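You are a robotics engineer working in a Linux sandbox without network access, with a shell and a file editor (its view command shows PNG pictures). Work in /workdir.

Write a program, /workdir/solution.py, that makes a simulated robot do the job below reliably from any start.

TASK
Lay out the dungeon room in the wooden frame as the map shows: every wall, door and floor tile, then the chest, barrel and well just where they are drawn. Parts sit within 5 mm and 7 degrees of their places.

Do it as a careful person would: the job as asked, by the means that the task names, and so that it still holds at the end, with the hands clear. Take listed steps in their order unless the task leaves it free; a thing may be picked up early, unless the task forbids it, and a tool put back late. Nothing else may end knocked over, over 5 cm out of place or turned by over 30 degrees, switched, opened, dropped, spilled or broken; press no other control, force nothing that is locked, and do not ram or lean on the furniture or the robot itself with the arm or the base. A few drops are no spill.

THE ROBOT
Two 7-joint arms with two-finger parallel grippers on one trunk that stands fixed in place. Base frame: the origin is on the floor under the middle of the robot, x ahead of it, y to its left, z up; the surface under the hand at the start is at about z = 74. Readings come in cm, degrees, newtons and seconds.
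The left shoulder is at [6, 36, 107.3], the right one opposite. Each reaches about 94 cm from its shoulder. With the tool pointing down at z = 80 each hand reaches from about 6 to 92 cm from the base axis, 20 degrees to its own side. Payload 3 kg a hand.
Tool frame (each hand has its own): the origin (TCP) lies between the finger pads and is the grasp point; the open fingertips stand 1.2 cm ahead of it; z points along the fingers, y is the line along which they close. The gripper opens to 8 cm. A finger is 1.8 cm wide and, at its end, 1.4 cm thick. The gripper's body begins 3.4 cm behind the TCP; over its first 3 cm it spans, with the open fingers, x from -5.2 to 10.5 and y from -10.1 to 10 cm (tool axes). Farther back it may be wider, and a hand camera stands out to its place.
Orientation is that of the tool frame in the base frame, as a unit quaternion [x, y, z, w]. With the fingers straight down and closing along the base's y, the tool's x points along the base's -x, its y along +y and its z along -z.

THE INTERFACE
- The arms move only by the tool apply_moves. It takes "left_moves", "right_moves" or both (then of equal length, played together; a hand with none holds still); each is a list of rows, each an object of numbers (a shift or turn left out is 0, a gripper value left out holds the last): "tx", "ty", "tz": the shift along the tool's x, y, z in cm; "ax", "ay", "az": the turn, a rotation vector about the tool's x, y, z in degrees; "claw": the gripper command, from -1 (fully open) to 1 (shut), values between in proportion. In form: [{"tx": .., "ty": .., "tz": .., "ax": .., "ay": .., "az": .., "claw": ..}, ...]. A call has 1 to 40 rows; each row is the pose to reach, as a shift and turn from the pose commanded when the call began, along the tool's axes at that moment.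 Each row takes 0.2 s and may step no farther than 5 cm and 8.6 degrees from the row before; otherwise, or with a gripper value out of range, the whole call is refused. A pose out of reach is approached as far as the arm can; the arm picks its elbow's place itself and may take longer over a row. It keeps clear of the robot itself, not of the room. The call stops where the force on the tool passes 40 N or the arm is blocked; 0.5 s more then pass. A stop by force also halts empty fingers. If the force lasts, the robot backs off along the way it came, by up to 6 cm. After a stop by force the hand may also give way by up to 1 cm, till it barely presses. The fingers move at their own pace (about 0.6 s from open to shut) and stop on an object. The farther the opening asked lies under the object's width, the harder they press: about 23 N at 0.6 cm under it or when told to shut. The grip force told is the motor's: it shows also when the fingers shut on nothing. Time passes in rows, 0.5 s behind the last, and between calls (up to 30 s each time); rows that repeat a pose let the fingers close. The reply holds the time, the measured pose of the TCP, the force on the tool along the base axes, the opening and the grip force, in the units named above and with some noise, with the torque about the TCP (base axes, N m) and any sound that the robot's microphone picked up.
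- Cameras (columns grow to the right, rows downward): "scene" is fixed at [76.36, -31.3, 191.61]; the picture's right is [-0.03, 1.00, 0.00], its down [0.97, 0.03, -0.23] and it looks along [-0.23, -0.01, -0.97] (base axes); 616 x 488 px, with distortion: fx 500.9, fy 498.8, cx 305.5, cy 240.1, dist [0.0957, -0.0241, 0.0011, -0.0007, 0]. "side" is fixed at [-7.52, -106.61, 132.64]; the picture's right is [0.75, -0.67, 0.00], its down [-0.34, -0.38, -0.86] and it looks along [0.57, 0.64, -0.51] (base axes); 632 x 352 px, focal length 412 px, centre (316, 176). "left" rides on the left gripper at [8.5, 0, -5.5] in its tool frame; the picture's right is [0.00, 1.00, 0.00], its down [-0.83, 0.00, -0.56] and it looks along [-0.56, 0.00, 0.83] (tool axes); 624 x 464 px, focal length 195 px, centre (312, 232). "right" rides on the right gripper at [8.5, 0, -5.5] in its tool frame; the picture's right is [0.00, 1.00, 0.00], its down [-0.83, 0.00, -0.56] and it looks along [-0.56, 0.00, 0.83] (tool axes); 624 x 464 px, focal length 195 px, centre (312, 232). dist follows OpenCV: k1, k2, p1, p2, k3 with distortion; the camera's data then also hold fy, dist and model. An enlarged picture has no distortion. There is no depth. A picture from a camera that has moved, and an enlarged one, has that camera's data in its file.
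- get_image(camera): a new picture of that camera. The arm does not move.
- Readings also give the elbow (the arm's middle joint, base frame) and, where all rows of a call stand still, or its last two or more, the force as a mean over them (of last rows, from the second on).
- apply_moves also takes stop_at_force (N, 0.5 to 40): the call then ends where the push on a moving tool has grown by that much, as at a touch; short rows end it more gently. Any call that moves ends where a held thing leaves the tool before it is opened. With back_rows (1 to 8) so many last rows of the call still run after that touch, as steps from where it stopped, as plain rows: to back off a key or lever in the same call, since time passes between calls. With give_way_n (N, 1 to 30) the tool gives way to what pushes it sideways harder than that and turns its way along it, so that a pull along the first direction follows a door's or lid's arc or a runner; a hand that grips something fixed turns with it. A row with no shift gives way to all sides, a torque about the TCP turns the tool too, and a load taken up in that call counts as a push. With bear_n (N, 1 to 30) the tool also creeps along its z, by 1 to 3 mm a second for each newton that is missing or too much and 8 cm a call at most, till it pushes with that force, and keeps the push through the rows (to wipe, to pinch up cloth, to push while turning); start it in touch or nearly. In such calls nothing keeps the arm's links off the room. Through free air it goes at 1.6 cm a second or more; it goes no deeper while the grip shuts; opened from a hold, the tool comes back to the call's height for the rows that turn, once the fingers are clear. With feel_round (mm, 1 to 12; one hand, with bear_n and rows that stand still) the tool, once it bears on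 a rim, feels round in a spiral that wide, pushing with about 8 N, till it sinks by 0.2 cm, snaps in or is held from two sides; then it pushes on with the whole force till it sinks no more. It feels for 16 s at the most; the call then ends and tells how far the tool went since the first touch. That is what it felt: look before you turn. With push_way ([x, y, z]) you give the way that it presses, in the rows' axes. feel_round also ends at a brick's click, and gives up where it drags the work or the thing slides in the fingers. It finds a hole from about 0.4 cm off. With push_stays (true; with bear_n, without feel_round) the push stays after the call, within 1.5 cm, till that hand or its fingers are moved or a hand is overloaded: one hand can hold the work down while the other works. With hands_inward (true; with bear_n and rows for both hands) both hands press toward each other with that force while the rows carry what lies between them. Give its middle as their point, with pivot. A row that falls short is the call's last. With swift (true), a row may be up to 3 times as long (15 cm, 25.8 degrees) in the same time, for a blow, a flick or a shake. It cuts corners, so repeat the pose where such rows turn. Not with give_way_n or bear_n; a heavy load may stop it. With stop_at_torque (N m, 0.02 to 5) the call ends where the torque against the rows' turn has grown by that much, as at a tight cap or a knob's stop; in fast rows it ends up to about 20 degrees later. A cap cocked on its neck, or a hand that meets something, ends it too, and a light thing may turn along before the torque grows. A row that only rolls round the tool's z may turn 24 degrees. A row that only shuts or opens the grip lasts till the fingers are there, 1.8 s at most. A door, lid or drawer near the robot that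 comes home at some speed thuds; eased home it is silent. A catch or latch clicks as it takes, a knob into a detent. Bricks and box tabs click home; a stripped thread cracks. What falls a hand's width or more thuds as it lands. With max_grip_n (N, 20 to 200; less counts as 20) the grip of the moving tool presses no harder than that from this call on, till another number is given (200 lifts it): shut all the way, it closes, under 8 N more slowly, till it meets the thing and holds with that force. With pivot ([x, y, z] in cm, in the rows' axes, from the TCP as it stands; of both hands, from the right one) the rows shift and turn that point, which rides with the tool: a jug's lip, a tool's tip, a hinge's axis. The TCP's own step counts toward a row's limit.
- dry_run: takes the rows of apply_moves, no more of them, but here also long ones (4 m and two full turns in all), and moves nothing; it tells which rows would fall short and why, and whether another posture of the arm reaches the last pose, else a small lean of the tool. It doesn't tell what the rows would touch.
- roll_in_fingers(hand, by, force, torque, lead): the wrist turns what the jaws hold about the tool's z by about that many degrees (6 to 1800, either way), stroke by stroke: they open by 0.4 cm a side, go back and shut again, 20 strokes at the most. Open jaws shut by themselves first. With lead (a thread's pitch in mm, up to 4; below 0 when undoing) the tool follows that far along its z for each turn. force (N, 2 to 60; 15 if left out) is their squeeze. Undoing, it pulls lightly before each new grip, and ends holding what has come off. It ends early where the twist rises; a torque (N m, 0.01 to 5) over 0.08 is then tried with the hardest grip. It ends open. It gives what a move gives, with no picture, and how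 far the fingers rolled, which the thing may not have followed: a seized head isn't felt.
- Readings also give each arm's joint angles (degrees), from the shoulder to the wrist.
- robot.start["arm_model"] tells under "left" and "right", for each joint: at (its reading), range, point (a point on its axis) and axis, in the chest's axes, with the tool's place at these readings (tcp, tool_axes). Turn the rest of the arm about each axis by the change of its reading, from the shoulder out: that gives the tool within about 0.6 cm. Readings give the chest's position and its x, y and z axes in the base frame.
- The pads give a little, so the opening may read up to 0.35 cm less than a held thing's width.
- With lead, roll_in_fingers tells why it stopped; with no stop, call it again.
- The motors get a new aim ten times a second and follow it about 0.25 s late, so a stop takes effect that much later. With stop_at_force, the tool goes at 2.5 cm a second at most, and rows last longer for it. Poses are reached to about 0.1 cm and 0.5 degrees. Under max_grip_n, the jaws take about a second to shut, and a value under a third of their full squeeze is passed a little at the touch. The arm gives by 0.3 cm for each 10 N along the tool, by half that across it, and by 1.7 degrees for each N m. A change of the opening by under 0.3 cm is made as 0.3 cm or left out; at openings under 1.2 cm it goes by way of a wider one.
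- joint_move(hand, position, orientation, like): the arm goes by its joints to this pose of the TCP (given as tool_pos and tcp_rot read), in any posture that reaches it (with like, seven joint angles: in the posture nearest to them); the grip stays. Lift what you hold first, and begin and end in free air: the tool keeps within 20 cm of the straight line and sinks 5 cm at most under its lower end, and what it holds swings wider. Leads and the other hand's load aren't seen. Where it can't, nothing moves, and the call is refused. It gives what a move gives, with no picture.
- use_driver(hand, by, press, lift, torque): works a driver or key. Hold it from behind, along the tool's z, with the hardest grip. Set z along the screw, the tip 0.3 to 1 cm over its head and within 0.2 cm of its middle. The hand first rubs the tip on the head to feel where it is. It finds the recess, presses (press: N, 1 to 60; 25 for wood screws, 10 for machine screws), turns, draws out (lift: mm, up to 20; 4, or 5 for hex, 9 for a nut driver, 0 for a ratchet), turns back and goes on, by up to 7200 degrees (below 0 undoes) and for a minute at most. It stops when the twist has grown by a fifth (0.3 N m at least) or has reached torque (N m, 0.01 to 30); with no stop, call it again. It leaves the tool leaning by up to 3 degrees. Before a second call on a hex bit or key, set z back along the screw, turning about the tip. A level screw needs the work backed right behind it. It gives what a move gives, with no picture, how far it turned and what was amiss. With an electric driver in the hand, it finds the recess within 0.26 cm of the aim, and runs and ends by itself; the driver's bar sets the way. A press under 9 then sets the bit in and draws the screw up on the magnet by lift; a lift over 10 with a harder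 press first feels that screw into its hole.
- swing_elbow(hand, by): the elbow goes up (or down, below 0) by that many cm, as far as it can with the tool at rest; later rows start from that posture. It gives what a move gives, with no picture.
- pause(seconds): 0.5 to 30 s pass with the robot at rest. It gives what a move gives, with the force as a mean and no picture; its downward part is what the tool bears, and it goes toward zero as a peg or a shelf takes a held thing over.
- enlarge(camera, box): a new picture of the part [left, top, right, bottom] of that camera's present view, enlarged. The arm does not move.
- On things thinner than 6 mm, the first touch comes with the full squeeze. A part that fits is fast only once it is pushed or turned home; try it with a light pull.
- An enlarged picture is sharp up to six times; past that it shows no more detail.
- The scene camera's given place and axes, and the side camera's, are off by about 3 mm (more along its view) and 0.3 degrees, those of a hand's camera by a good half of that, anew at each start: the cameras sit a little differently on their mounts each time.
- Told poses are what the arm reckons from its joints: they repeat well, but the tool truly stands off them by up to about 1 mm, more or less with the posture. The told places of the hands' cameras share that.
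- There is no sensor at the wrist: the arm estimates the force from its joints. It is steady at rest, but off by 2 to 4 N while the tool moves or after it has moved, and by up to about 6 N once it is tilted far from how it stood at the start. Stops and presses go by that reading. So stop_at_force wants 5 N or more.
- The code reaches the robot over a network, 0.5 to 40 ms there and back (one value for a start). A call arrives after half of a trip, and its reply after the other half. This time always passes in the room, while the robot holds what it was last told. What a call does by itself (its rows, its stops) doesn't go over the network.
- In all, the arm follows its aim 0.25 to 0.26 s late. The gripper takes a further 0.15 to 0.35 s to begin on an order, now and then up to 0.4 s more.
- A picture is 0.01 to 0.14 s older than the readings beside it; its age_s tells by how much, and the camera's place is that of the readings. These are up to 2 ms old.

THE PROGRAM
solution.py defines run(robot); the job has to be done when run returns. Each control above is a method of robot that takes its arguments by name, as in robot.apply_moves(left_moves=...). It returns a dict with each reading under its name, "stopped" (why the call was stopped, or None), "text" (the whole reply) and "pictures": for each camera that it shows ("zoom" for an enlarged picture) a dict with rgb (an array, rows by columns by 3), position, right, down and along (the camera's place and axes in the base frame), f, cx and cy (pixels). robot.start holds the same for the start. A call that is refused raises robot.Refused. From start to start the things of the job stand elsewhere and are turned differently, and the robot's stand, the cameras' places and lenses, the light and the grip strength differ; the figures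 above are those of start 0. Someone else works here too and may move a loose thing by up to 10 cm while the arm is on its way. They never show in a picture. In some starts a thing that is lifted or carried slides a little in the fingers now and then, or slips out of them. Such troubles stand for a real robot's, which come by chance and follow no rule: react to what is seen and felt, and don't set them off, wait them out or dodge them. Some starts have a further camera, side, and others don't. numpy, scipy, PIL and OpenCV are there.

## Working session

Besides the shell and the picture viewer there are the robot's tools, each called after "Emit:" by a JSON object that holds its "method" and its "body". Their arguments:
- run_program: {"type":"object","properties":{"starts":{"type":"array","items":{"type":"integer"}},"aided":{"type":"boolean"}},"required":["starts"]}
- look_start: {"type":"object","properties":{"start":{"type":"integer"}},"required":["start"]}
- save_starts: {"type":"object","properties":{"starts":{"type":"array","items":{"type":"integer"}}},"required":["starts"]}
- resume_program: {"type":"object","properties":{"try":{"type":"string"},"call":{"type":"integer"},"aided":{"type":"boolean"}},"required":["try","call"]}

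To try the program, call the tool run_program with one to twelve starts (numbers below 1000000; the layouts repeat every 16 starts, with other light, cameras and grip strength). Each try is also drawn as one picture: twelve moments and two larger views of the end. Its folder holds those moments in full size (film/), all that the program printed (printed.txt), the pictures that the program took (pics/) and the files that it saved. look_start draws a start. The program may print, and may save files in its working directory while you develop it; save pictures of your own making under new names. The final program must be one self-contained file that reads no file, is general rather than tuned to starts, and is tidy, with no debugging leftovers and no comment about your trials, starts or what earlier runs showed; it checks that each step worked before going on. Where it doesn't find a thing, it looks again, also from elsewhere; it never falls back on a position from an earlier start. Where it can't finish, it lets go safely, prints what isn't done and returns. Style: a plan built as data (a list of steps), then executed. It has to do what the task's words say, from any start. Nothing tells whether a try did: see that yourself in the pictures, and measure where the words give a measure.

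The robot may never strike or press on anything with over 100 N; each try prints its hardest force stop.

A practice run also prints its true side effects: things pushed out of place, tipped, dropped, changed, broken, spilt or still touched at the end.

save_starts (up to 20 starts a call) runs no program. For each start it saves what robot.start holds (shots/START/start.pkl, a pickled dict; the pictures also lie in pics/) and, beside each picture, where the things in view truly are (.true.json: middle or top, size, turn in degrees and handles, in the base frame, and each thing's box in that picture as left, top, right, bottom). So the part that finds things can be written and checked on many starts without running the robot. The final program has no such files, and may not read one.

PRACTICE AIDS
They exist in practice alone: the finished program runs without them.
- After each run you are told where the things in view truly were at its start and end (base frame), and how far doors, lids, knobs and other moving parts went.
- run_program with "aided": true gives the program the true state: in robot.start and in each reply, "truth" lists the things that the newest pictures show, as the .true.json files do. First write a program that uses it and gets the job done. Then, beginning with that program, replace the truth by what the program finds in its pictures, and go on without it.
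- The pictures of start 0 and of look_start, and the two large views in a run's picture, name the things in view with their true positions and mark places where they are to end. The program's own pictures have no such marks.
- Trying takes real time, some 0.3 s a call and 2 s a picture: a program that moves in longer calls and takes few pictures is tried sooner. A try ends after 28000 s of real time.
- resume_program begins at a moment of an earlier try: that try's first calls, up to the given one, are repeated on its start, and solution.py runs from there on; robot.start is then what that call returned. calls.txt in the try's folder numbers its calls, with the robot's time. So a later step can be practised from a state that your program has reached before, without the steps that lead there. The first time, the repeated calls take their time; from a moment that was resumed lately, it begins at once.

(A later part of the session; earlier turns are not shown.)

```bash
cd /workdir && ls -la . src dev runs && wc -l src/*.py && cat src/a_base.py src/b_models.py
```

```text
.:
total 60
drwxr-xr-x  8 agent agent  4096 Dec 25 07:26 .
drwxr-xr-x 22 root  root   4096 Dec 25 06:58 ..
drwxr-xr-x  2 agent agent  4096 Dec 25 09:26 dev
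drwxr-xr-x  2 agent agent  4096 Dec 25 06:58 pics
drwxr-xr-x 17 agent agent  4096 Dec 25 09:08 runs
drwxr-xr-x 18 agent agent  4096 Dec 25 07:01 shots
-rw-r--r--  1 agent agent 26367 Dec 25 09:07 solution.py
drwxr-xr-x  2 agent agent  4096 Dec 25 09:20 src
drwxr-xr-x  3 agent agent  4096 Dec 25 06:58 start0

dev:
total 14944
drwxr-xr-x 2 agent agent    4096 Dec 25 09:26 .
drwxr-xr-x 8 agent agent    4096 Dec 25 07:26 ..
-rw-r--r-- 1 agent agent  813382 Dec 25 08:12 a.png
-rw-r--r-- 1 agent agent  168003 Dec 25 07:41 b.png
-rw-r--r-- 1 agent agent     988 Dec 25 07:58 cache0.pkl
-rw-r--r-- 1 agent agent     988 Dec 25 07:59 cache10.pkl
-rw-r--r-- 1 agent agent     988 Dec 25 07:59 cache12.pkl
-rw-r--r-- 1 agent agent     988 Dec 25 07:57 cache13.pkl
-rw-r--r-- 1 agent agent     988 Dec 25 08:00 cache14.pkl
-rw-r--r-- 1 agent agent     988 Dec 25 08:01 cache2.pkl
-rw-r--r-- 1 agent agent     988 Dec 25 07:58 cache6.pkl
-rw-r--r-- 1 agent agent     988 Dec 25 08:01 cache8.pkl
-rw-r--r-- 1 agent agent     240 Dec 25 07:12 cal0.npy
-rw-r--r-- 1 agent agent    2178 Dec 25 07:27 collect.py
-rw-r--r-- 1 agent agent   83577 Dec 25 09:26 core.py
-rw-r--r-- 1 agent agent    1585 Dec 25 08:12 data.py
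-rw-r--r-- 1 agent agent    2536 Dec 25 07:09 head.py
-rw-r--r-- 1 agent agent    2355 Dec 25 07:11 lib.py
-rw-r--r-- 1 agent agent 3201859 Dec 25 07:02 m0.png
-rw-r--r-- 1 agent agent 3038454 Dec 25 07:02 m1.png
-rw-r--r-- 1 agent agent 3084672 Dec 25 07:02 m2.png
-rw-r--r-- 1 agent agent 3076806 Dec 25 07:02 m3.png
-rwxr-xr-x 1 agent agent     171 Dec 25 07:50 mk.sh
-rw-r--r-- 1 agent agent     846 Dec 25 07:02 mont.py
-rw-r--r-- 1 agent agent 1638510 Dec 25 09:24 o.png
-rw-r--r-- 1 agent agent     613 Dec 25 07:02 stats.py
-rw-r--r-- 1 agent agent     498 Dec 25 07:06 stats2.py
-rw-r--r-- 1 agent agent    1061 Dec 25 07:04 t1.py
-rw-r--r-- 1 agent agent    2662 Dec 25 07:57 t10.py
-rw-r--r-- 1 agent agent     763 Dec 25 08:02 t11.py
-rw-r--r-- 1 agent agent    1413 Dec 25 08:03 t12.py
-rw-r--r-- 1 agent agent     313 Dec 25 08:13 t13.py
-rw-r--r-- 1 agent agent    1452 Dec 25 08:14 t14.py
-rw-r--r-- 1 agent agent     592 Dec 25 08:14 t15.py
-rw-r--r-- 1 agent agent     938 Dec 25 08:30 t16.py
-rw-r--r-- 1 agent agent    1108 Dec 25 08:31 t17.py
-rw-r--r-- 1 agent agent     283 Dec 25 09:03 t18.py
-rw-r--r-- 1 agent agent    1567 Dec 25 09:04 t19.py
-rw-r--r-- 1 agent agent    2752 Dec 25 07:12 t2.py
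-rw-r--r-- 1 agent agent     503 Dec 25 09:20 t20.py
-rw-r--r-- 1 agent agent    1555 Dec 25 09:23 t21.py
-rw-r--r-- 1 agent agent     866 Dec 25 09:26 t22.py
-rw-r--r-- 1 agent agent    1055 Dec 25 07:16 t3.py
-rw-r--r-- 1 agent agent    1831 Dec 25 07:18 t4.py
-rw-r--r-- 1 agent agent    2671 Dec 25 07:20 t5.py
-rw-r--r-- 1 agent agent     900 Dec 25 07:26 t6.py
-rw-r--r-- 1 agent agent    2249 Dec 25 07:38 t7.py
-rw-r--r-- 1 agent agent    1546 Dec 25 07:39 t8.py
-rw-r--r-- 1 agent agent    2417 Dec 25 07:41 t9.py
-rw-r--r-- 1 agent agent     572 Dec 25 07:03 tile.py
-rw-r--r-- 1 agent agent    3974 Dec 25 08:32 wrap.py

runs:
total 68
drwxr-xr-x 17 agent agent 4096 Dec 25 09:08 .
drwxr-xr-x  8 agent agent 4096 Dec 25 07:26 ..
drwxr-xr-x  4 agent agent 4096 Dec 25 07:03 002_start0
drwxr-xr-x  4 agent agent 4096 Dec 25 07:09 003_start0
drwxr-xr-x  4 agent agent 4096 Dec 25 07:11 004_start0
drwxr-xr-x  4 agent agent 4096 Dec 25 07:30 005_start13
drwxr-xr-x  4 agent agent 4096 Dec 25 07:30 005_start6
drwxr-xr-x  4 agent agent 4096 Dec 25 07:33 006_start0
drwxr-xr-x  4 agent agent 4096 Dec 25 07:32 006_start10
drwxr-xr-x  4 agent agent 4096 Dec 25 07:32 006_start12
drwxr-xr-x  4 agent agent 4096 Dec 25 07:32 006_start14
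drwxr-xr-x  4 agent agent 4096 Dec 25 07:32 006_start2
drwxr-xr-x  4 agent agent 4096 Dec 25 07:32 006_start8
drwxr-xr-x  4 agent agent 4096 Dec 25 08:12 007_start0
drwxr-xr-x  4 agent agent 4096 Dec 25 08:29 008_start0
drwxr-xr-x  4 agent agent 4096 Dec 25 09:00 009_start0
drwxr-xr-x  4 agent agent 4096 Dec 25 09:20 010_start0

src:
total 128
drwxr-xr-x 2 agent agent  4096 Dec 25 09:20 .
drwxr-xr-x 8 agent agent  4096 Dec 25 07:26 ..
-rw-r--r-- 1 agent agent  4411 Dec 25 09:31 a_base.py
-rw-r--r-- 1 agent agent 11340 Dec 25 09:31 b_models.py
-rw-r--r-- 1 agent agent  5078 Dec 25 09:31 c_arm.py
-rw-r--r-- 1 agent agent  7063 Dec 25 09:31 d_view.py
-rw-r--r-- 1 agent agent  7904 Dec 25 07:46 e_frame.py
-rw-r--r-- 1 agent agent 10371 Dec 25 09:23 f_sight.py
-rw-r--r-- 1 agent agent  5063 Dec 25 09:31 g_skin.py
-rw-r--r-- 1 agent agent  7995 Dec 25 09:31 g_stereo.py
-rw-r--r-- 1 agent agent  9042 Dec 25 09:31 h_scene.py
-rw-r--r-- 1 agent agent  9887 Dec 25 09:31 i_moves.py
-rw-r--r-- 1 agent agent  4360 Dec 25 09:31 j_plan.py
-rw-r--r-- 1 agent agent 14119 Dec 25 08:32 k_job.py
  151 src/a_base.py
  277 src/b_models.py
  109 src/c_arm.py
  161 src/d_view.py
  161 src/e_frame.py
  202 src/f_sight.py
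   89 src/g_skin.py
  145 src/g_stereo.py
  177 src/h_scene.py
  194 src/i_moves.py
  106 src/j_plan.py
  320 src/k_job.py
 2092 total
"""Lay out the dungeon room in the wooden frame as the map shows it.

The right hand does the work and its camera does the looking. The program measures the frame,
reads the map, builds a list of steps from it and executes them, checking each one by sight.
Lengths are in cm, angles in degrees, poses are 4 x 4 matrices in the base frame.
"""

import itertools
from collections import Counter
from dataclasses import dataclass, field
from functools import cached_property, lru_cache
from operator import itemgetter

import cv2
import numpy as np
from scipy.ndimage import gaussian_filter1d, grey_closing, maximum_filter1d
from scipy.optimize import least_squares
from scipy.sparse import coo_matrix
from scipy.sparse.csgraph import dijkstra
from scipy.spatial import ConvexHull, KDTree
from scipy.spatial.transform import Rotation


class Trouble(Exception):
    """A step went wrong in a way that a new look and a new attempt may mend."""


class Stuck(Exception):
    """The job cannot go on."""


# ---------------------------------------------------------------------------- geometry

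UP = np.array([0.0, 0.0, 1.0])
first_item = itemgetter(0)


def shifted(x=0.0, y=0.0, z=0.0, turn=(0.0, 0.0, 0.0)):
    """A pose from a shift and a rotation vector."""
    pose = np.eye(4)
    pose[:3, :3] = cv2.Rodrigues(np.radians(np.asarray(turn, float)))[0]
    pose[:3, 3] = x, y, z
    return pose


def upright(x=0.0, y=0.0, z=0.0, yaw=0.0):
    return shifted(x, y, z, (0.0, 0.0, yaw))


def raised(pose, height):
    return shifted(z=height) @ pose


def at_height(pose, z):
    return raised(pose, z - pose[2, 3])


def about(point, motion):
    """The motion, made about a point instead of the origin."""
    return shifted(*point) @ motion @ shifted(*np.negative(point))


def inverse(pose):
    back = np.eye(4)
    back[:3, :3] = pose[:3, :3].T
    back[:3, 3] = -pose[:3, 3] @ pose[:3, :3]
    return back


def carried(pose, points):
    return np.asarray(points) @ pose[:3, :3].T + pose[:3, 3]


def turn_of(pose):
    return Rotation.from_matrix(pose[:3, :3]).as_rotvec(degrees=True)


def yaw_of(pose):
    return np.degrees(np.arctan2(pose[1, 0] - pose[0, 1], pose[0, 0] + pose[1, 1]))


def tilt_of(pose):
    return np.degrees(np.arccos(np.clip(pose[2, 2], -1, 1)))


def wrapped(angle, period=360.0):
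    return (angle + period / 2) % period - period / 2


def length(vector):
    return np.linalg.norm(vector, axis=-1)


def unit(vector):
    return vector / (length(vector)[..., None] + 1e-12)


def spaced(low, high, step):
    return np.linspace(low, high, int(np.ceil((high - low) / step - 1e-9)) + 1)


def lattice(*axes):
    return np.stack(np.meshgrid(*axes, indexing="ij"), -1).reshape(-1, len(axes))


def box(xs, ys, zs):
    """A box as its lowest and its highest corner."""
    return np.array([sorted(xs), sorted(ys), sorted(zs)], float).T


def corners(block, bevel=0.0):
    """The vertices of a box whose edges are bevelled."""
    if not bevel:
        return lattice(*block.T)
    insets = [np.outer([1, -1], 1 - axis) * bevel for axis in np.eye(3)]
    return np.vstack([lattice(*(block + inset).T) for inset in insets])


def surface(block, step, faces=1):
    """Points on a box that lie on at least so many of its faces: 2 gives its edges."""
    points = lattice(*(spaced(low, high, step) for low, high in block.T))
    return points[(np.isclose(points, block[0]) | np.isclose(points, block[1])).sum(1) >= faces]


def grown(block, margin):
    return block + np.array([[-margin], [margin]])


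def gaps_to_boxes(points, blocks):
    """The distance from each point to the nearest box; negative inside."""
    beyond = np.maximum(blocks[:, None, 0] - points, points - blocks[:, None, 1])
    return (length(np.maximum(beyond, 0)) + np.minimum(beyond.max(-1), 0)).min(0)


def joined(lists):
    return list(itertools.chain.from_iterable(lists))


def spread_out(places, merits, apart, count):
    """The indices of the best places, no two of them nearer than apart."""
    merits, best = np.array(merits, float), []
    while len(best) < count and merits.max(initial=-np.inf) > -np.inf:
        best.append(merits.argmax())
        merits[length(places - places[best[-1]]) < apart] = -np.inf
    return best


def revolved(profile):
    angles = np.radians(np.arange(0, 360, 15))
    return np.array([(r * np.cos(a), r * np.sin(a), z) for r, z in profile for a in angles])


# ---------------------------------------------------------------------------- shapes

TIP = 1.2                   # the fingertips stand this far ahead of the TCP
WIDE_OPEN = 8.0
PLAY = 0.55                 # between an open finger and the piece
GRAIN = 0.25                # the spacing of points on surfaces
FINGERS_DOWN = shifted(turn=(0, 180, 0))


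def hand_pose(place, yaw=0.0, lean=0.0):
    """Fingers down; at yaw 0 the camera is on the robot's side and a lean lifts the fingers away."""
    return upright(*place, yaw) @ FINGERS_DOWN @ shifted(turn=(0, -lean, 0))


@dataclass(eq=False)
class Grasp:
    """A way to hold a piece. To gain reach, the hand may come to it askew or off centre."""
    pose: np.ndarray        # of the hand, in the axes of the piece that it holds
    width: float
    cost: float
    skew: float = 0.0       # the shutting fingers tip the piece by this much
    sweep: int = 0          # +1 or -1: one wide open finger draws the piece to the middle

    @property
    def square(self):
        return not (self.skew or self.sweep)

    @property
    def opening(self):
        return WIDE_OPEN if self.sweep else self.width + 2 * PLAY + abs(self.skew) / 30

    @cached_property
    def before(self):
        """The hand's pose by the piece at rest."""
        if self.square:
            return self.pose
        aside = self.sweep * ((WIDE_OPEN - self.width) / 2 - PLAY - abs(self.skew) / 60)
        pose = self.pose @ about((0, 0, TIP), shifted(turn=(self.skew, 0, 0))) @ shifted(y=aside)
        tips = carried(pose, np.vstack([corners(part) for part in finger_boxes(self.opening)]))
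        return raised(pose, max(0.2 - tips[:, 2].min(), 0))


def pinch(tips, closing, width, cost=0.0, skews=(0,), sweeps=(0,)):
    """The grasps with the fingertips at one place that close along one level direction."""
    return [Grasp(hand_pose(tips, closing + side, lean) @ shifted(z=-TIP), width,
                  cost + abs(skew) / 2 + 4 * abs(sweep), skew, sweep)
            for side in (-90, 90) for lean in np.arange(-52.5, 53, 7.5)
            for skew in skews for sweep in sweeps]


@dataclass(eq=False)
class Form:
    """The shape of a thing. A piece has its origin under its middle."""
    blocks: list            # boxes that enclose it
    solids: list = ()       # convex parts that make its outline in a picture
    period: float = 360     # the least turn about the vertical that leaves it alike; 0 if round
    grasps: list = ()       # for when it stands upright
    zones: list = ()        # (axis, box): parts that can be pinched along that axis, any way up

    @cached_property
    def edges(self):
        return np.vstack([surface(block, 0.6, 2) for block in self.blocks])

    @cached_property
    def shell(self):
        return np.vstack([surface(block, 0.7) for block in self.blocks])

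    @cached_property
    def probes(self):
        """Points a little under its surface."""
        points = np.vstack([surface(grown(block, -0.35), 1.1) for block in self.blocks])
        return points if self.period else points * (0.75, 0.75, 1)

    @cached_property
    def planes(self):
        return [ConvexHull(solid).equations for solid in self.solids]

    @cached_property
    def faces(self):
        """Points all over its surface, with the normals there."""
        points, normals = [], []
        for solid in self.solids:
            hull = ConvexHull(solid)
            triangles = solid[hull.simplices]
            areas = length(np.cross(*(triangles[:, 1:] - triangles[:, :1]).swapaxes(0, 1)))
            chance = np.random.default_rng(0)
            picks = chance.choice(len(areas), int(hull.area / GRAIN ** 2), p=areas / areas.sum())
            points.append((chance.dirichlet((1, 1, 1), len(picks))[..., None] * triangles[picks]).sum(1))
            normals.append(hull.equations[picks, :3])
        points, normals = np.vstack(points), np.vstack(normals)
        outer = self.gaps(points + 0.03 * normals) > 0.01
        return points[outer], normals[outer]

    @cached_property
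    def rests(self):
        """The poses in which it has a face on the ground, by their tilt."""
        rests = []
        for plane in ConvexHull(self.edges).equations:
            axis = np.cross(plane[:3], -UP) + (1e-6, 0, 0)
            rest = shifted(z=-plane[3], turn=unit(axis) * np.degrees(np.arccos(np.clip(-plane[2], -1, 1))))
            if all(rest[2, :3] @ other[2, :3] < 0.99 for other in rests):
                rests.append(rest)
        return sorted(rests, key=tilt_of)

    @cached_property
    def middle(self):
        return self.faces[0].mean(0)

    def gaps(self, points):
        """About how far the points lie outside of it."""
        return np.min([(points @ planes[:, :3].T + planes[:, 3]).max(1) for planes in self.planes], 0)

    @cached_property
    def reach(self):
        return length(self.edges).max()

    @cached_property
    def bounds(self):
        return np.array([self.edges.min(0), self.edges.max(0)])


@dataclass(eq=False)
class Body:
    form: Form
    pose: np.ndarray
    kind: str = None
    doubtful: bool = False      # another form or turn would look much the same
    inspected: bool = False     # it has just been measured from nearby

    @property
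    def place(self):
        return self.pose[:3, 3]

    @property
    def middle(self):
        return carried(self.pose, self.form.middle)

    @property
    def edges(self):
        return carried(self.pose, self.form.edges)

    @property
    def bottom(self):
        return min(solid[:, 2].min() for solid in self.solids)

    @property
    def solids(self):
        return [carried(self.pose, solid) for solid in self.form.solids]

    def gaps_to(self, points):
        return gaps_to_boxes(carried(inverse(self.pose), points), np.array(self.form.blocks))

    def gap_to(self, points):
        return self.gaps_to(points).min()

    def touches(self, other, margin):
        if other.gap_to(self.place[None]) > self.form.reach + margin:
            return False
        if self.gap_to(other.place[None]) > other.form.reach + margin:
            return False
        return self.gap_to(other.edges) < margin or other.gap_to(self.edges) < margin


# ---------------------------------------------------------------------------- the things

TABLE_ABOUT = 74.0
MAT_LOW, MAT_HIGH = (18.0, -100.0), (100.0, 28.0)       # where pieces may lie

CELLS = 4
CELL = 5.17                 # pitch of the frame's grid
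FRAME_INNER = 10.35         # half widths of the frame; its origin is the middle of its floor
FRAME_OUTER = 11.95
FRAME_FLOOR = 0.9           # above the table
RIM = 0.6                   # above the frame's floor
WHOLE, SIDE = (-FRAME_OUTER, FRAME_OUTER), np.array([FRAME_INNER, FRAME_OUTER])
FRAME = Form([box(WHOLE, WHOLE, (-FRAME_FLOOR, 0))]
             + [box(*spans, (0, RIM)) for side in (SIDE, -SIDE)
                for spans in ((side, WHOLE), (WHOLE, side))],
             [corners(grown(box(WHOLE, WHOLE, (-FRAME_FLOOR, RIM)), 0.15))])

PLAN_SIDE = 24.1            # the square plan on the map; the map's origin is its middle
MAP_SPAN, MAP_FOOT = (-14.5, 28.1), -15.2
MAP = Form([box(MAP_SPAN, (MAP_FOOT, -MAP_FOOT), (-13.0, 0.0))],
           [np.array([(x, y, z) for x in np.add(MAP_SPAN, (-0.3, 0.3))
                      for y, z in ((-15.7, 0.3), (15.6, 0.3), (15.6, -1.0), (-7.5, -14.0))])])

TILE = 5.08
HALF = TILE / 2
PAVING = 0.9
WALL_TOP = 5.9
WALL_MIDDLE = 1.98
WALL_THICK = 1.06
WALL_SPAN = WALL_MIDDLE + np.array([-0.5, 0.5]) * WALL_THICK

FLOOR = box((-HALF, HALF), (-HALF, HALF), (0.0, PAVING))
NORTH_WALL = box((-HALF, HALF), WALL_SPAN, (0.0, WALL_TOP))
WEST_WALL = box(-WALL_SPAN, (-HALF, HALF), (0.0, WALL_TOP))
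PAVED = [corners(box((-HALF, HALF), (-HALF, HALF), (0.0, 0.25))), corners(FLOOR, 0.2)]
NORTH_STONES, WEST_STONES = corners(NORTH_WALL, 0.15), corners(WEST_WALL, 0.15)
LID = [(x, 0.85 * np.cos(a), 1.5 + 0.6 * np.sin(a))
       for x in (-1.48, 1.48) for a in np.linspace(0, np.pi, 9)]
CHEST_BOX = box((-1.48, 1.48), (-0.85, 0.85), (0, 2.1))


def plates(*blocks):
    return [(axis, block) for block in blocks for axis in range(3)]


def diameters(width, heights):
    across = box((-width / 2, width / 2), (-0.45, 0.45), heights)
    return [(0, across), (1, across[:, [1, 0, 2]])]


SKEWS = (0, -6, 6, -12, 12)
FAR = {"skews": (0, -8, 8, -15, 15, -22, 22), "sweeps": (0, -1, 1)}
FLAT = Form(
    [FLOOR], PAVED, 90,
    joined(pinch((0, along, z), 0, TILE, cost + abs(along))
           + pinch((along, 0, z), 90, TILE, cost + abs(along))
           for z, cost in ((0.2, 0), (0.42, 1), (0.65, 2), (0.85, 3))
           for along in (0, -1, 1, -1.9, 1.9)),
    plates(FLOOR))
STRAIGHT = Form(
    [FLOOR, NORTH_WALL], PAVED + [NORTH_STONES], 360,
    joined([pinch((0, WALL_MIDDLE, 3.9), 90, WALL_THICK), pinch((0, WALL_MIDDLE, 4.2), 0, TILE, 2)]
           + [pinch((x, WALL_MIDDLE, 4.5), 90, WALL_THICK, 3, **FAR) for x in (-1.6, 1.6)]),
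    plates(FLOOR, NORTH_WALL))
CORNER = Form(
    [FLOOR, NORTH_WALL, WEST_WALL], STRAIGHT.solids + [WEST_STONES], 360,
    joined(pinch((along, WALL_MIDDLE, z), 90, WALL_THICK, cost, **more)
           + pinch((-WALL_MIDDLE, -along, z), 0, WALL_THICK, cost, **more)
           for along, z, cost, more in ((0.4, 3.9, 0, {}), (1.6, 4.4, 2, FAR))),
    plates(FLOOR, NORTH_WALL, WEST_WALL))
CHEST = Form(
    [CHEST_BOX], [np.vstack([lattice(*CHEST_BOX.T[:2], (0,)), LID])], 180,
    pinch((0, 0, 0.85), 0, 2.96, 0, SKEWS) + pinch((0, 0, 0.85), 90, 1.7, 0.5, SKEWS),
    plates(CHEST_BOX))
BARREL = Form(
    [box((-1.05, 1.05), (-1.05, 1.05), (0, 2.75))],
    [revolved([(0.8, 0), (1.01, 0.7), (1.07, 1.38), (1.01, 2.05), (0.8, 2.75)])], 0,
    joined(pinch((0, 0, 0.85), closing, 2.14, 0, SKEWS) for closing in range(0, 180, 10)),
    diameters(2.14, (0.85, 1.9)) + [(2, box((-0.6, 0.6), (-0.6, 0.6), (0, 2.75)))])
WELL = Form(
    [box((-1.6, 1.6), (-1.6, 1.6), (0, 2.0))],
    [revolved([(1.46, 0), (1.6, 0.2), (1.6, 1.8), (1.46, 2.0)])], 0,
    joined(pinch((0, 0, 0.85), closing, 3.2, 0, SKEWS) for closing in range(0, 180, 10)),
    diameters(3.2, (0.1, 1.9)) + [(2, box((-1.2, 1.2), (-1.2, 1.2), (0, 2.0)))])

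FORMS = {"flagstone": FLAT, "grate": FLAT, "wall": STRAIGHT, "door": STRAIGHT,
         "corner": CORNER, "door corner": CORNER, "chest": CHEST, "barrel": BARREL, "well": WELL}
PROPS = ("chest", "barrel", "well")

HAND_BODY = [box((-2.1, 2.1), (-9.4, 9.4), (-11.6, -3.4)),
             box((-2.1, 2.1), (-10.2, 10.2), (-11.6, -4.1)),
             box((7.2, 10.9), (-1.5, 1.5), (-8.5, -4.9)),
             box((2.0, 8.0), (-0.7, 0.7), (-10.0, -6.7)),
             box((-5.3, -2.1), (-2.0, 2.0), (-8.3, -4.4)),
             box((-3.0, 3.0), (-9.0, 9.0), (-15.5, -11.0)),
             box((-4.3, 4.3), (-4.3, 4.3), (-26.0, -11.0))]


PAD_STEP = 0.3
PAD = lattice(spaced(-0.75, 0.75, PAD_STEP), [0.0], spaced(-1.65, -0.15, PAD_STEP))     # from the tips


def finger_boxes(opening):
    parts = [(0.95, 0.0, 1.45, -0.65, TIP), (1.05, 0.8, 2.0, -1.5, -0.6),
             (1.1, 1.05, 2.55, -3.4, -1.5)]
    return [box((-half, half), (side * (opening / 2 + inner), side * (opening / 2 + outer)), span)
            for half, inner, outer, *span in parts for side in (-1, 1)]


@lru_cache
def hand_form(opening):
    return Form(HAND_BODY + finger_boxes(opening))
```

```bash
cd /workdir && cat src/c_arm.py src/d_view.py
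```

```text
# ---------------------------------------------------------------------------- the arm

class Arm:
    """Moves one hand to poses in the base frame."""

    SPAN = (17.0, 71.1)                 # how near to the shoulder and how far the wrist can be
    WRIST_BACK, WRIST_ASIDE = 20.7, 8.8
    ROLL_MIDDLE, ROLL_RANGE = 45.0, 158.0

    def __init__(self, robot, hand):
        self.robot, self.hand = robot, hand
        chest = np.array(robot.start["chest position"])
        self.shoulder = chest + robot.start["arm_model"][hand]["point"][1]
        self.note(robot.start)

    def note(self, reply):
        self.pose = np.eye(4)
        self.pose[:3, :3] = Rotation.from_quat(reply[self.hand + "_tcp_rot"]).as_matrix()
        self.pose[:3, 3] = reply[self.hand + "_tool_pos"]
        self.opening = reply[self.hand + "_opening"]
        self.elbow = reply[self.hand + "_elbow"]
        return reply.get("stopped")

    def bearing(self, place):
        return np.degrees(np.arctan2(place[1] - self.shoulder[1], place[0] - self.shoulder[0]))

    def around(self, radius, bearing, z):
        """The point at this distance and bearing from the shoulder."""
        return carried(upright(*self.shoulder[:2], z, bearing), (radius, 0.0, 0.0))

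    def roll(self, pose):
        """About how far the last joint is wound from the middle of its range."""
        x, y, _ = (self.shoulder - pose[:3, 3]) @ pose[:3, :3]
        return wrapped(np.degrees(np.arctan2(y, x)) - self.ROLL_MIDDLE)

    def yaw(self, pose):
        """The hand's yaw, counted the way that the last joint can wind to it."""
        about_there = self.bearing(pose[:3, 3]) + self.ROLL_MIDDLE + self.roll(pose)
        return about_there + wrapped(yaw_of(pose @ FINGERS_DOWN) - about_there)

    def angles(self, pose):
        """The hand's lean as a level rotation vector, and its yaw."""
        yaw = self.yaw(pose)
        return np.r_[turn_of(pose @ FINGERS_DOWN @ upright(yaw=-yaw))[:2], yaw]

    def wrist(self, pose):
        back = carried(pose, (0.0, 0.0, -self.WRIST_BACK))
        inward = self.shoulder - back
        return back + self.WRIST_ASIDE * unit(inward - pose[:3, 2] * (inward @ pose[:3, 2]))

    def leeway(self, pose):
        """Roughly how many cm the pose lies within the arm's reach."""
        span = length(self.wrist(pose) - self.shoulder)
        roll = self.ROLL_RANGE - abs(self.roll(pose))
        return min(span - self.SPAN[0], self.SPAN[1] - span, roll / 5)

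    def between(self, start, goal, parts):
        """The poses at these parts of the straight way from start to goal."""
        first, last = (np.r_[pose[:3, 3], self.angles(pose)] for pose in (start, goal))
        return [shifted(x, y, z, (lean_x, lean_y, 0.0)) @ upright(yaw=yaw) @ FINGERS_DOWN
                for x, y, z, lean_x, lean_y, yaw in first + np.outer(parts, last - first)]

    def path(self, start, goals, step=4.5, turn=7.8):
        """The poses on the straight ways from goal to goal, at most so far apart."""
        poses = []
        for start, goal in zip([start, *goals], goals):
            steps = max(length(goal[:3, 3] - start[:3, 3]) / step,
                        length(self.angles(goal) - self.angles(start)) / turn, 1)
            poses += self.between(start, goal, spaced(0, 1, 1 / steps)[1:])
        return poses

    def rows(self, poses, opening=None):
        rows = []
        for pose in poses:
            step = inverse(self.pose) @ pose
            values = np.r_[step[:3, 3], turn_of(step)].tolist()
            rows.append(dict(zip(("tx", "ty", "tz", "ax", "ay", "az"), values)))
            if opening is not None:
                rows[-1]["claw"] = float(np.clip(1 - 2 * opening / WIDE_OPEN, -1, 1))
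        return {self.hand + "_moves": rows}

    def reaches(self, *goals):
        """Whether the robot itself expects to get through these poses."""
        poses = self.path(self.pose, goals, 25.0, 45.0)
        return "short" not in self.robot.dry_run(**self.rows(poses))["text"]

    def move(self, *goals, opening=None, step=4.5, **options):
        """Go through the goals. Returns why it stopped early, or None."""
        poses = self.path(self.pose, goals, step) + [goals[-1]]
        for first in range(0, len(poses), 40):
            batch = poses[first:first + 40]
            stopped = self.note(self.robot.apply_moves(**self.rows(batch, opening), **options))
            miss = inverse(batch[-1]) @ self.pose
            if stopped:
                return stopped
            if length(miss[:3, 3]) > 0.5 or length(turn_of(miss)) > 2.5:
                return "the hand fell short"
        return None

    def grip(self, opening):
        return self.note(self.robot.apply_moves(**self.rows([self.pose], opening)))

    def square_elbow(self):
        """Bring the elbow back over the arm's line if it has wandered to one side."""
        across = unit(np.cross(self.wrist(self.pose) - self.shoulder, UP))
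        if abs((self.elbow - self.shoulder) @ across) > 7.0:
            self.note(self.robot.swing_elbow(hand=self.hand, by=15))


# ---------------------------------------------------------------------------- pictures

def sample(layer, pixels, outside=0.0):
    """The layer's values at pixel positions of any shape."""
    flat = np.asarray(pixels, np.float32).reshape(-1, 2)
    padded = np.zeros((-(-max(len(flat), 1) // 1024) * 1024, 2), np.float32)
    padded[:len(flat)] = np.clip(flat, -1e4, 1e4)
    values = cv2.remap(layer, padded.reshape(-1, 1024, 2), None, cv2.INTER_LINEAR,
                       borderValue=(outside,) * 3)
    values = values.reshape(-1, *layer.shape[2:])[:len(flat)]
    return values.reshape(np.shape(pixels)[:-1] + layer.shape[2:])


def blurred(layer, sigma):
    return cv2.GaussianBlur(layer, (0, 0), sigma)


def disc(radius):
    return cv2.getStructuringElement(cv2.MORPH_ELLIPSE, (2 * int(radius) + 1,) * 2)


def blobs(mask, least_area):
    """The connected parts of a mask, largest first."""
    count, labels, stats, _ = cv2.connectedComponentsWithStats(mask.astype(np.uint8))
    order = sorted(range(1, count), key=lambda label: -stats[label, 4])
    return [labels == label for label in order if stats[label, 4] >= least_area]


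def camera_pose(picture):
    pose = np.eye(4)
    pose[:3] = np.column_stack([picture[key] for key in ("right", "down", "along", "position")])
    return pose


class View:
    """A picture of the hand camera, with the geometry to measure in it."""

    def __init__(self, picture, eye, opening):
        self.rgb = np.asarray(picture["rgb"], np.float32)
        self.size = np.array(self.rgb.shape[1::-1])
        self.focal = picture["f"]
        self.centre = np.array([picture["cx"], picture["cy"]]) - 0.5
        self.told = camera_pose(picture)
        self.hand = self.told @ inverse(eye.mount)
        self.pose = self.told @ eye.correction
        self.opening = opening

    @property
    def place(self):
        return self.pose[:3, 3]

    def depth(self, points):
        return (points - self.place) @ self.pose[:3, 2]

    def project(self, points):
        local = (points - self.place) @ self.pose[:3, :3]
        return self.focal * local[..., :2] / np.maximum(local[..., 2:], 0.2) + self.centre

    def rays(self, pixels):
        return np.insert((pixels - self.centre) / self.focal, 2, 1.0, axis=-1) @ self.pose[:3, :3].T

    def on_level(self, pixels, z):
        rays = self.rays(pixels)
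        return self.place + rays * ((z - self.place[2]) / np.minimum(rays[..., 2:], -0.02))

    def scale(self, point):
        """Pixels per cm at this point."""
        return self.focal / max(self.depth(point), 1.0)

    def shows(self, point):
        return self.depth(point) > 3 and (np.abs(self.project(point) / self.size - 0.5) < 0.52).all()

    def cover(self, solids):
        """The mask of the pixels on which these convex bodies lie."""
        mask = np.zeros(self.rgb.shape[:2], np.uint8)
        for solid in solids:
            if (self.depth(solid) > 0.2).any():
                hull = cv2.convexHull(self.project(solid).astype(np.float32))
                cv2.fillConvexPoly(mask, np.round(hull * 16).astype(np.int32), 1, shift=4)
        return mask

    @cached_property
    def clear(self):
        """1 where the hand does not hide the scene."""
        parts = finger_boxes(self.opening) + [box((-2.1, 2.1), (-10.2, 10.2), (-7.0, -3.4))]
        hidden = self.cover([carried(self.hand, corners(grown(part, 0.15))) for part in parts])
        return 1 - hidden.astype(np.float32)

    @cached_property
    def logs(self):
        return np.log(blurred(self.rgb, 0.8) + 6).transpose(2, 0, 1).copy()

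    @cached_property
    def solid(self):
        """0 on the green mat and 1 on anything else, with soft edges."""
        red, green, blue = self.logs
        greenness = green - (red + blue) / 2
        likely = (greenness > 0.15) & (green - red > 0.22)
        level = np.median(greenness[likely]) if likely.mean() > 0.05 else 0.29
        margin = np.minimum.reduce([greenness - level + 0.14, 0.7 * (green - red - 0.14),
                                    green - blue + 0.02])
        solid = np.clip(0.5 - margin / 0.2, 0, 1).astype(np.float32)
        count, labels, stats, _ = cv2.connectedComponentsWithStats((solid < 0.5).astype(np.uint8),
                                                                   connectivity=4)
        # Doors are dark green, so dark green islands count as solid.
        shade = np.bincount(labels.ravel(), green.ravel(), count) / np.maximum(stats[:, 4], 1)
        small = stats[:, 4] < 0.06 * solid.size
        islands = (small & (shade < np.log(50))) | (stats[:, 4] < 25)
        islands[0] = False
        solid[cv2.dilate(islands[labels].astype(np.uint8), disc(1)) > 0] = 1
        return solid

    @cached_property
    def evidence(self):
        """1 well inside a thing, -3 well out on the mat and 0 along the edges between."""
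        solid = np.uint8(self.solid > 0.5)
        return cv2.erode(solid, disc(1)) - 3.0 * cv2.erode(1 - solid, disc(2)).astype(np.float32)

    @cached_property
    def over_mat(self):
        """1 within the outline of the mat."""
        mask = np.zeros(self.solid.shape, np.uint8)
        mat = cv2.morphologyEx((self.solid < 0.2).astype(np.uint8), cv2.MORPH_OPEN, disc(4))
        parts = blobs(mat, 0.01 * mat.size)
        if parts:
            cv2.fillConvexPoly(mask, cv2.convexHull(cv2.findNonZero(np.uint8(sum(parts)))), 1)
        return cv2.erode(mask, disc(2))

    def across(self, layer, pixels, normals, reach):
        """Profiles of a layer through the pixels, along their normals, in half pixels."""
        steps = np.arange(-np.ceil(reach), np.ceil(reach) + 0.1, 0.5)
        return steps, sample(layer, pixels[:, None] + steps[:, None] * normals[:, None], np.nan)


class Eye:
    """The camera on a hand. Its told pose is a little off; correction makes up for that."""

    def __init__(self, robot, arm):
        self.robot, self.arm = robot, arm
        self.whole = robot.start["pictures"][arm.hand]
        self.mount = inverse(arm.pose) @ camera_pose(self.whole)
        self.correction = np.eye(4)

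    def look(self, points=None):
        """A picture, enlarged to the given points or to all that lies beyond the fingers."""
        size = np.array(self.whole["rgb"].shape[1::-1])
        if points is None:
            low, high = size * (0.165, 0.0), size * (0.835, 0.67)
        else:
            local = carried(inverse(self.arm.pose @ self.mount), points)
            pixels = self.whole["f"] * local[:, :2] / np.maximum(local[:, 2:], 0.2)
            pixels += self.whole["cx"], self.whole["cy"]
            half = size / 2 * np.clip((np.ptp(pixels, axis=0) / size).max(), 1 / 6, 1)
            middle = np.clip((pixels.min(0) + pixels.max(0)) / 2, half, size - half)
            low, high = middle - half, middle + half
        bounds = np.round(np.r_[low, high]).astype(int).tolist()
        reply = self.robot.enlarge(camera=self.arm.hand, box=bounds)
        self.arm.note(reply)
        return View(reply["pictures"]["zoom"], self, self.arm.opening)
```

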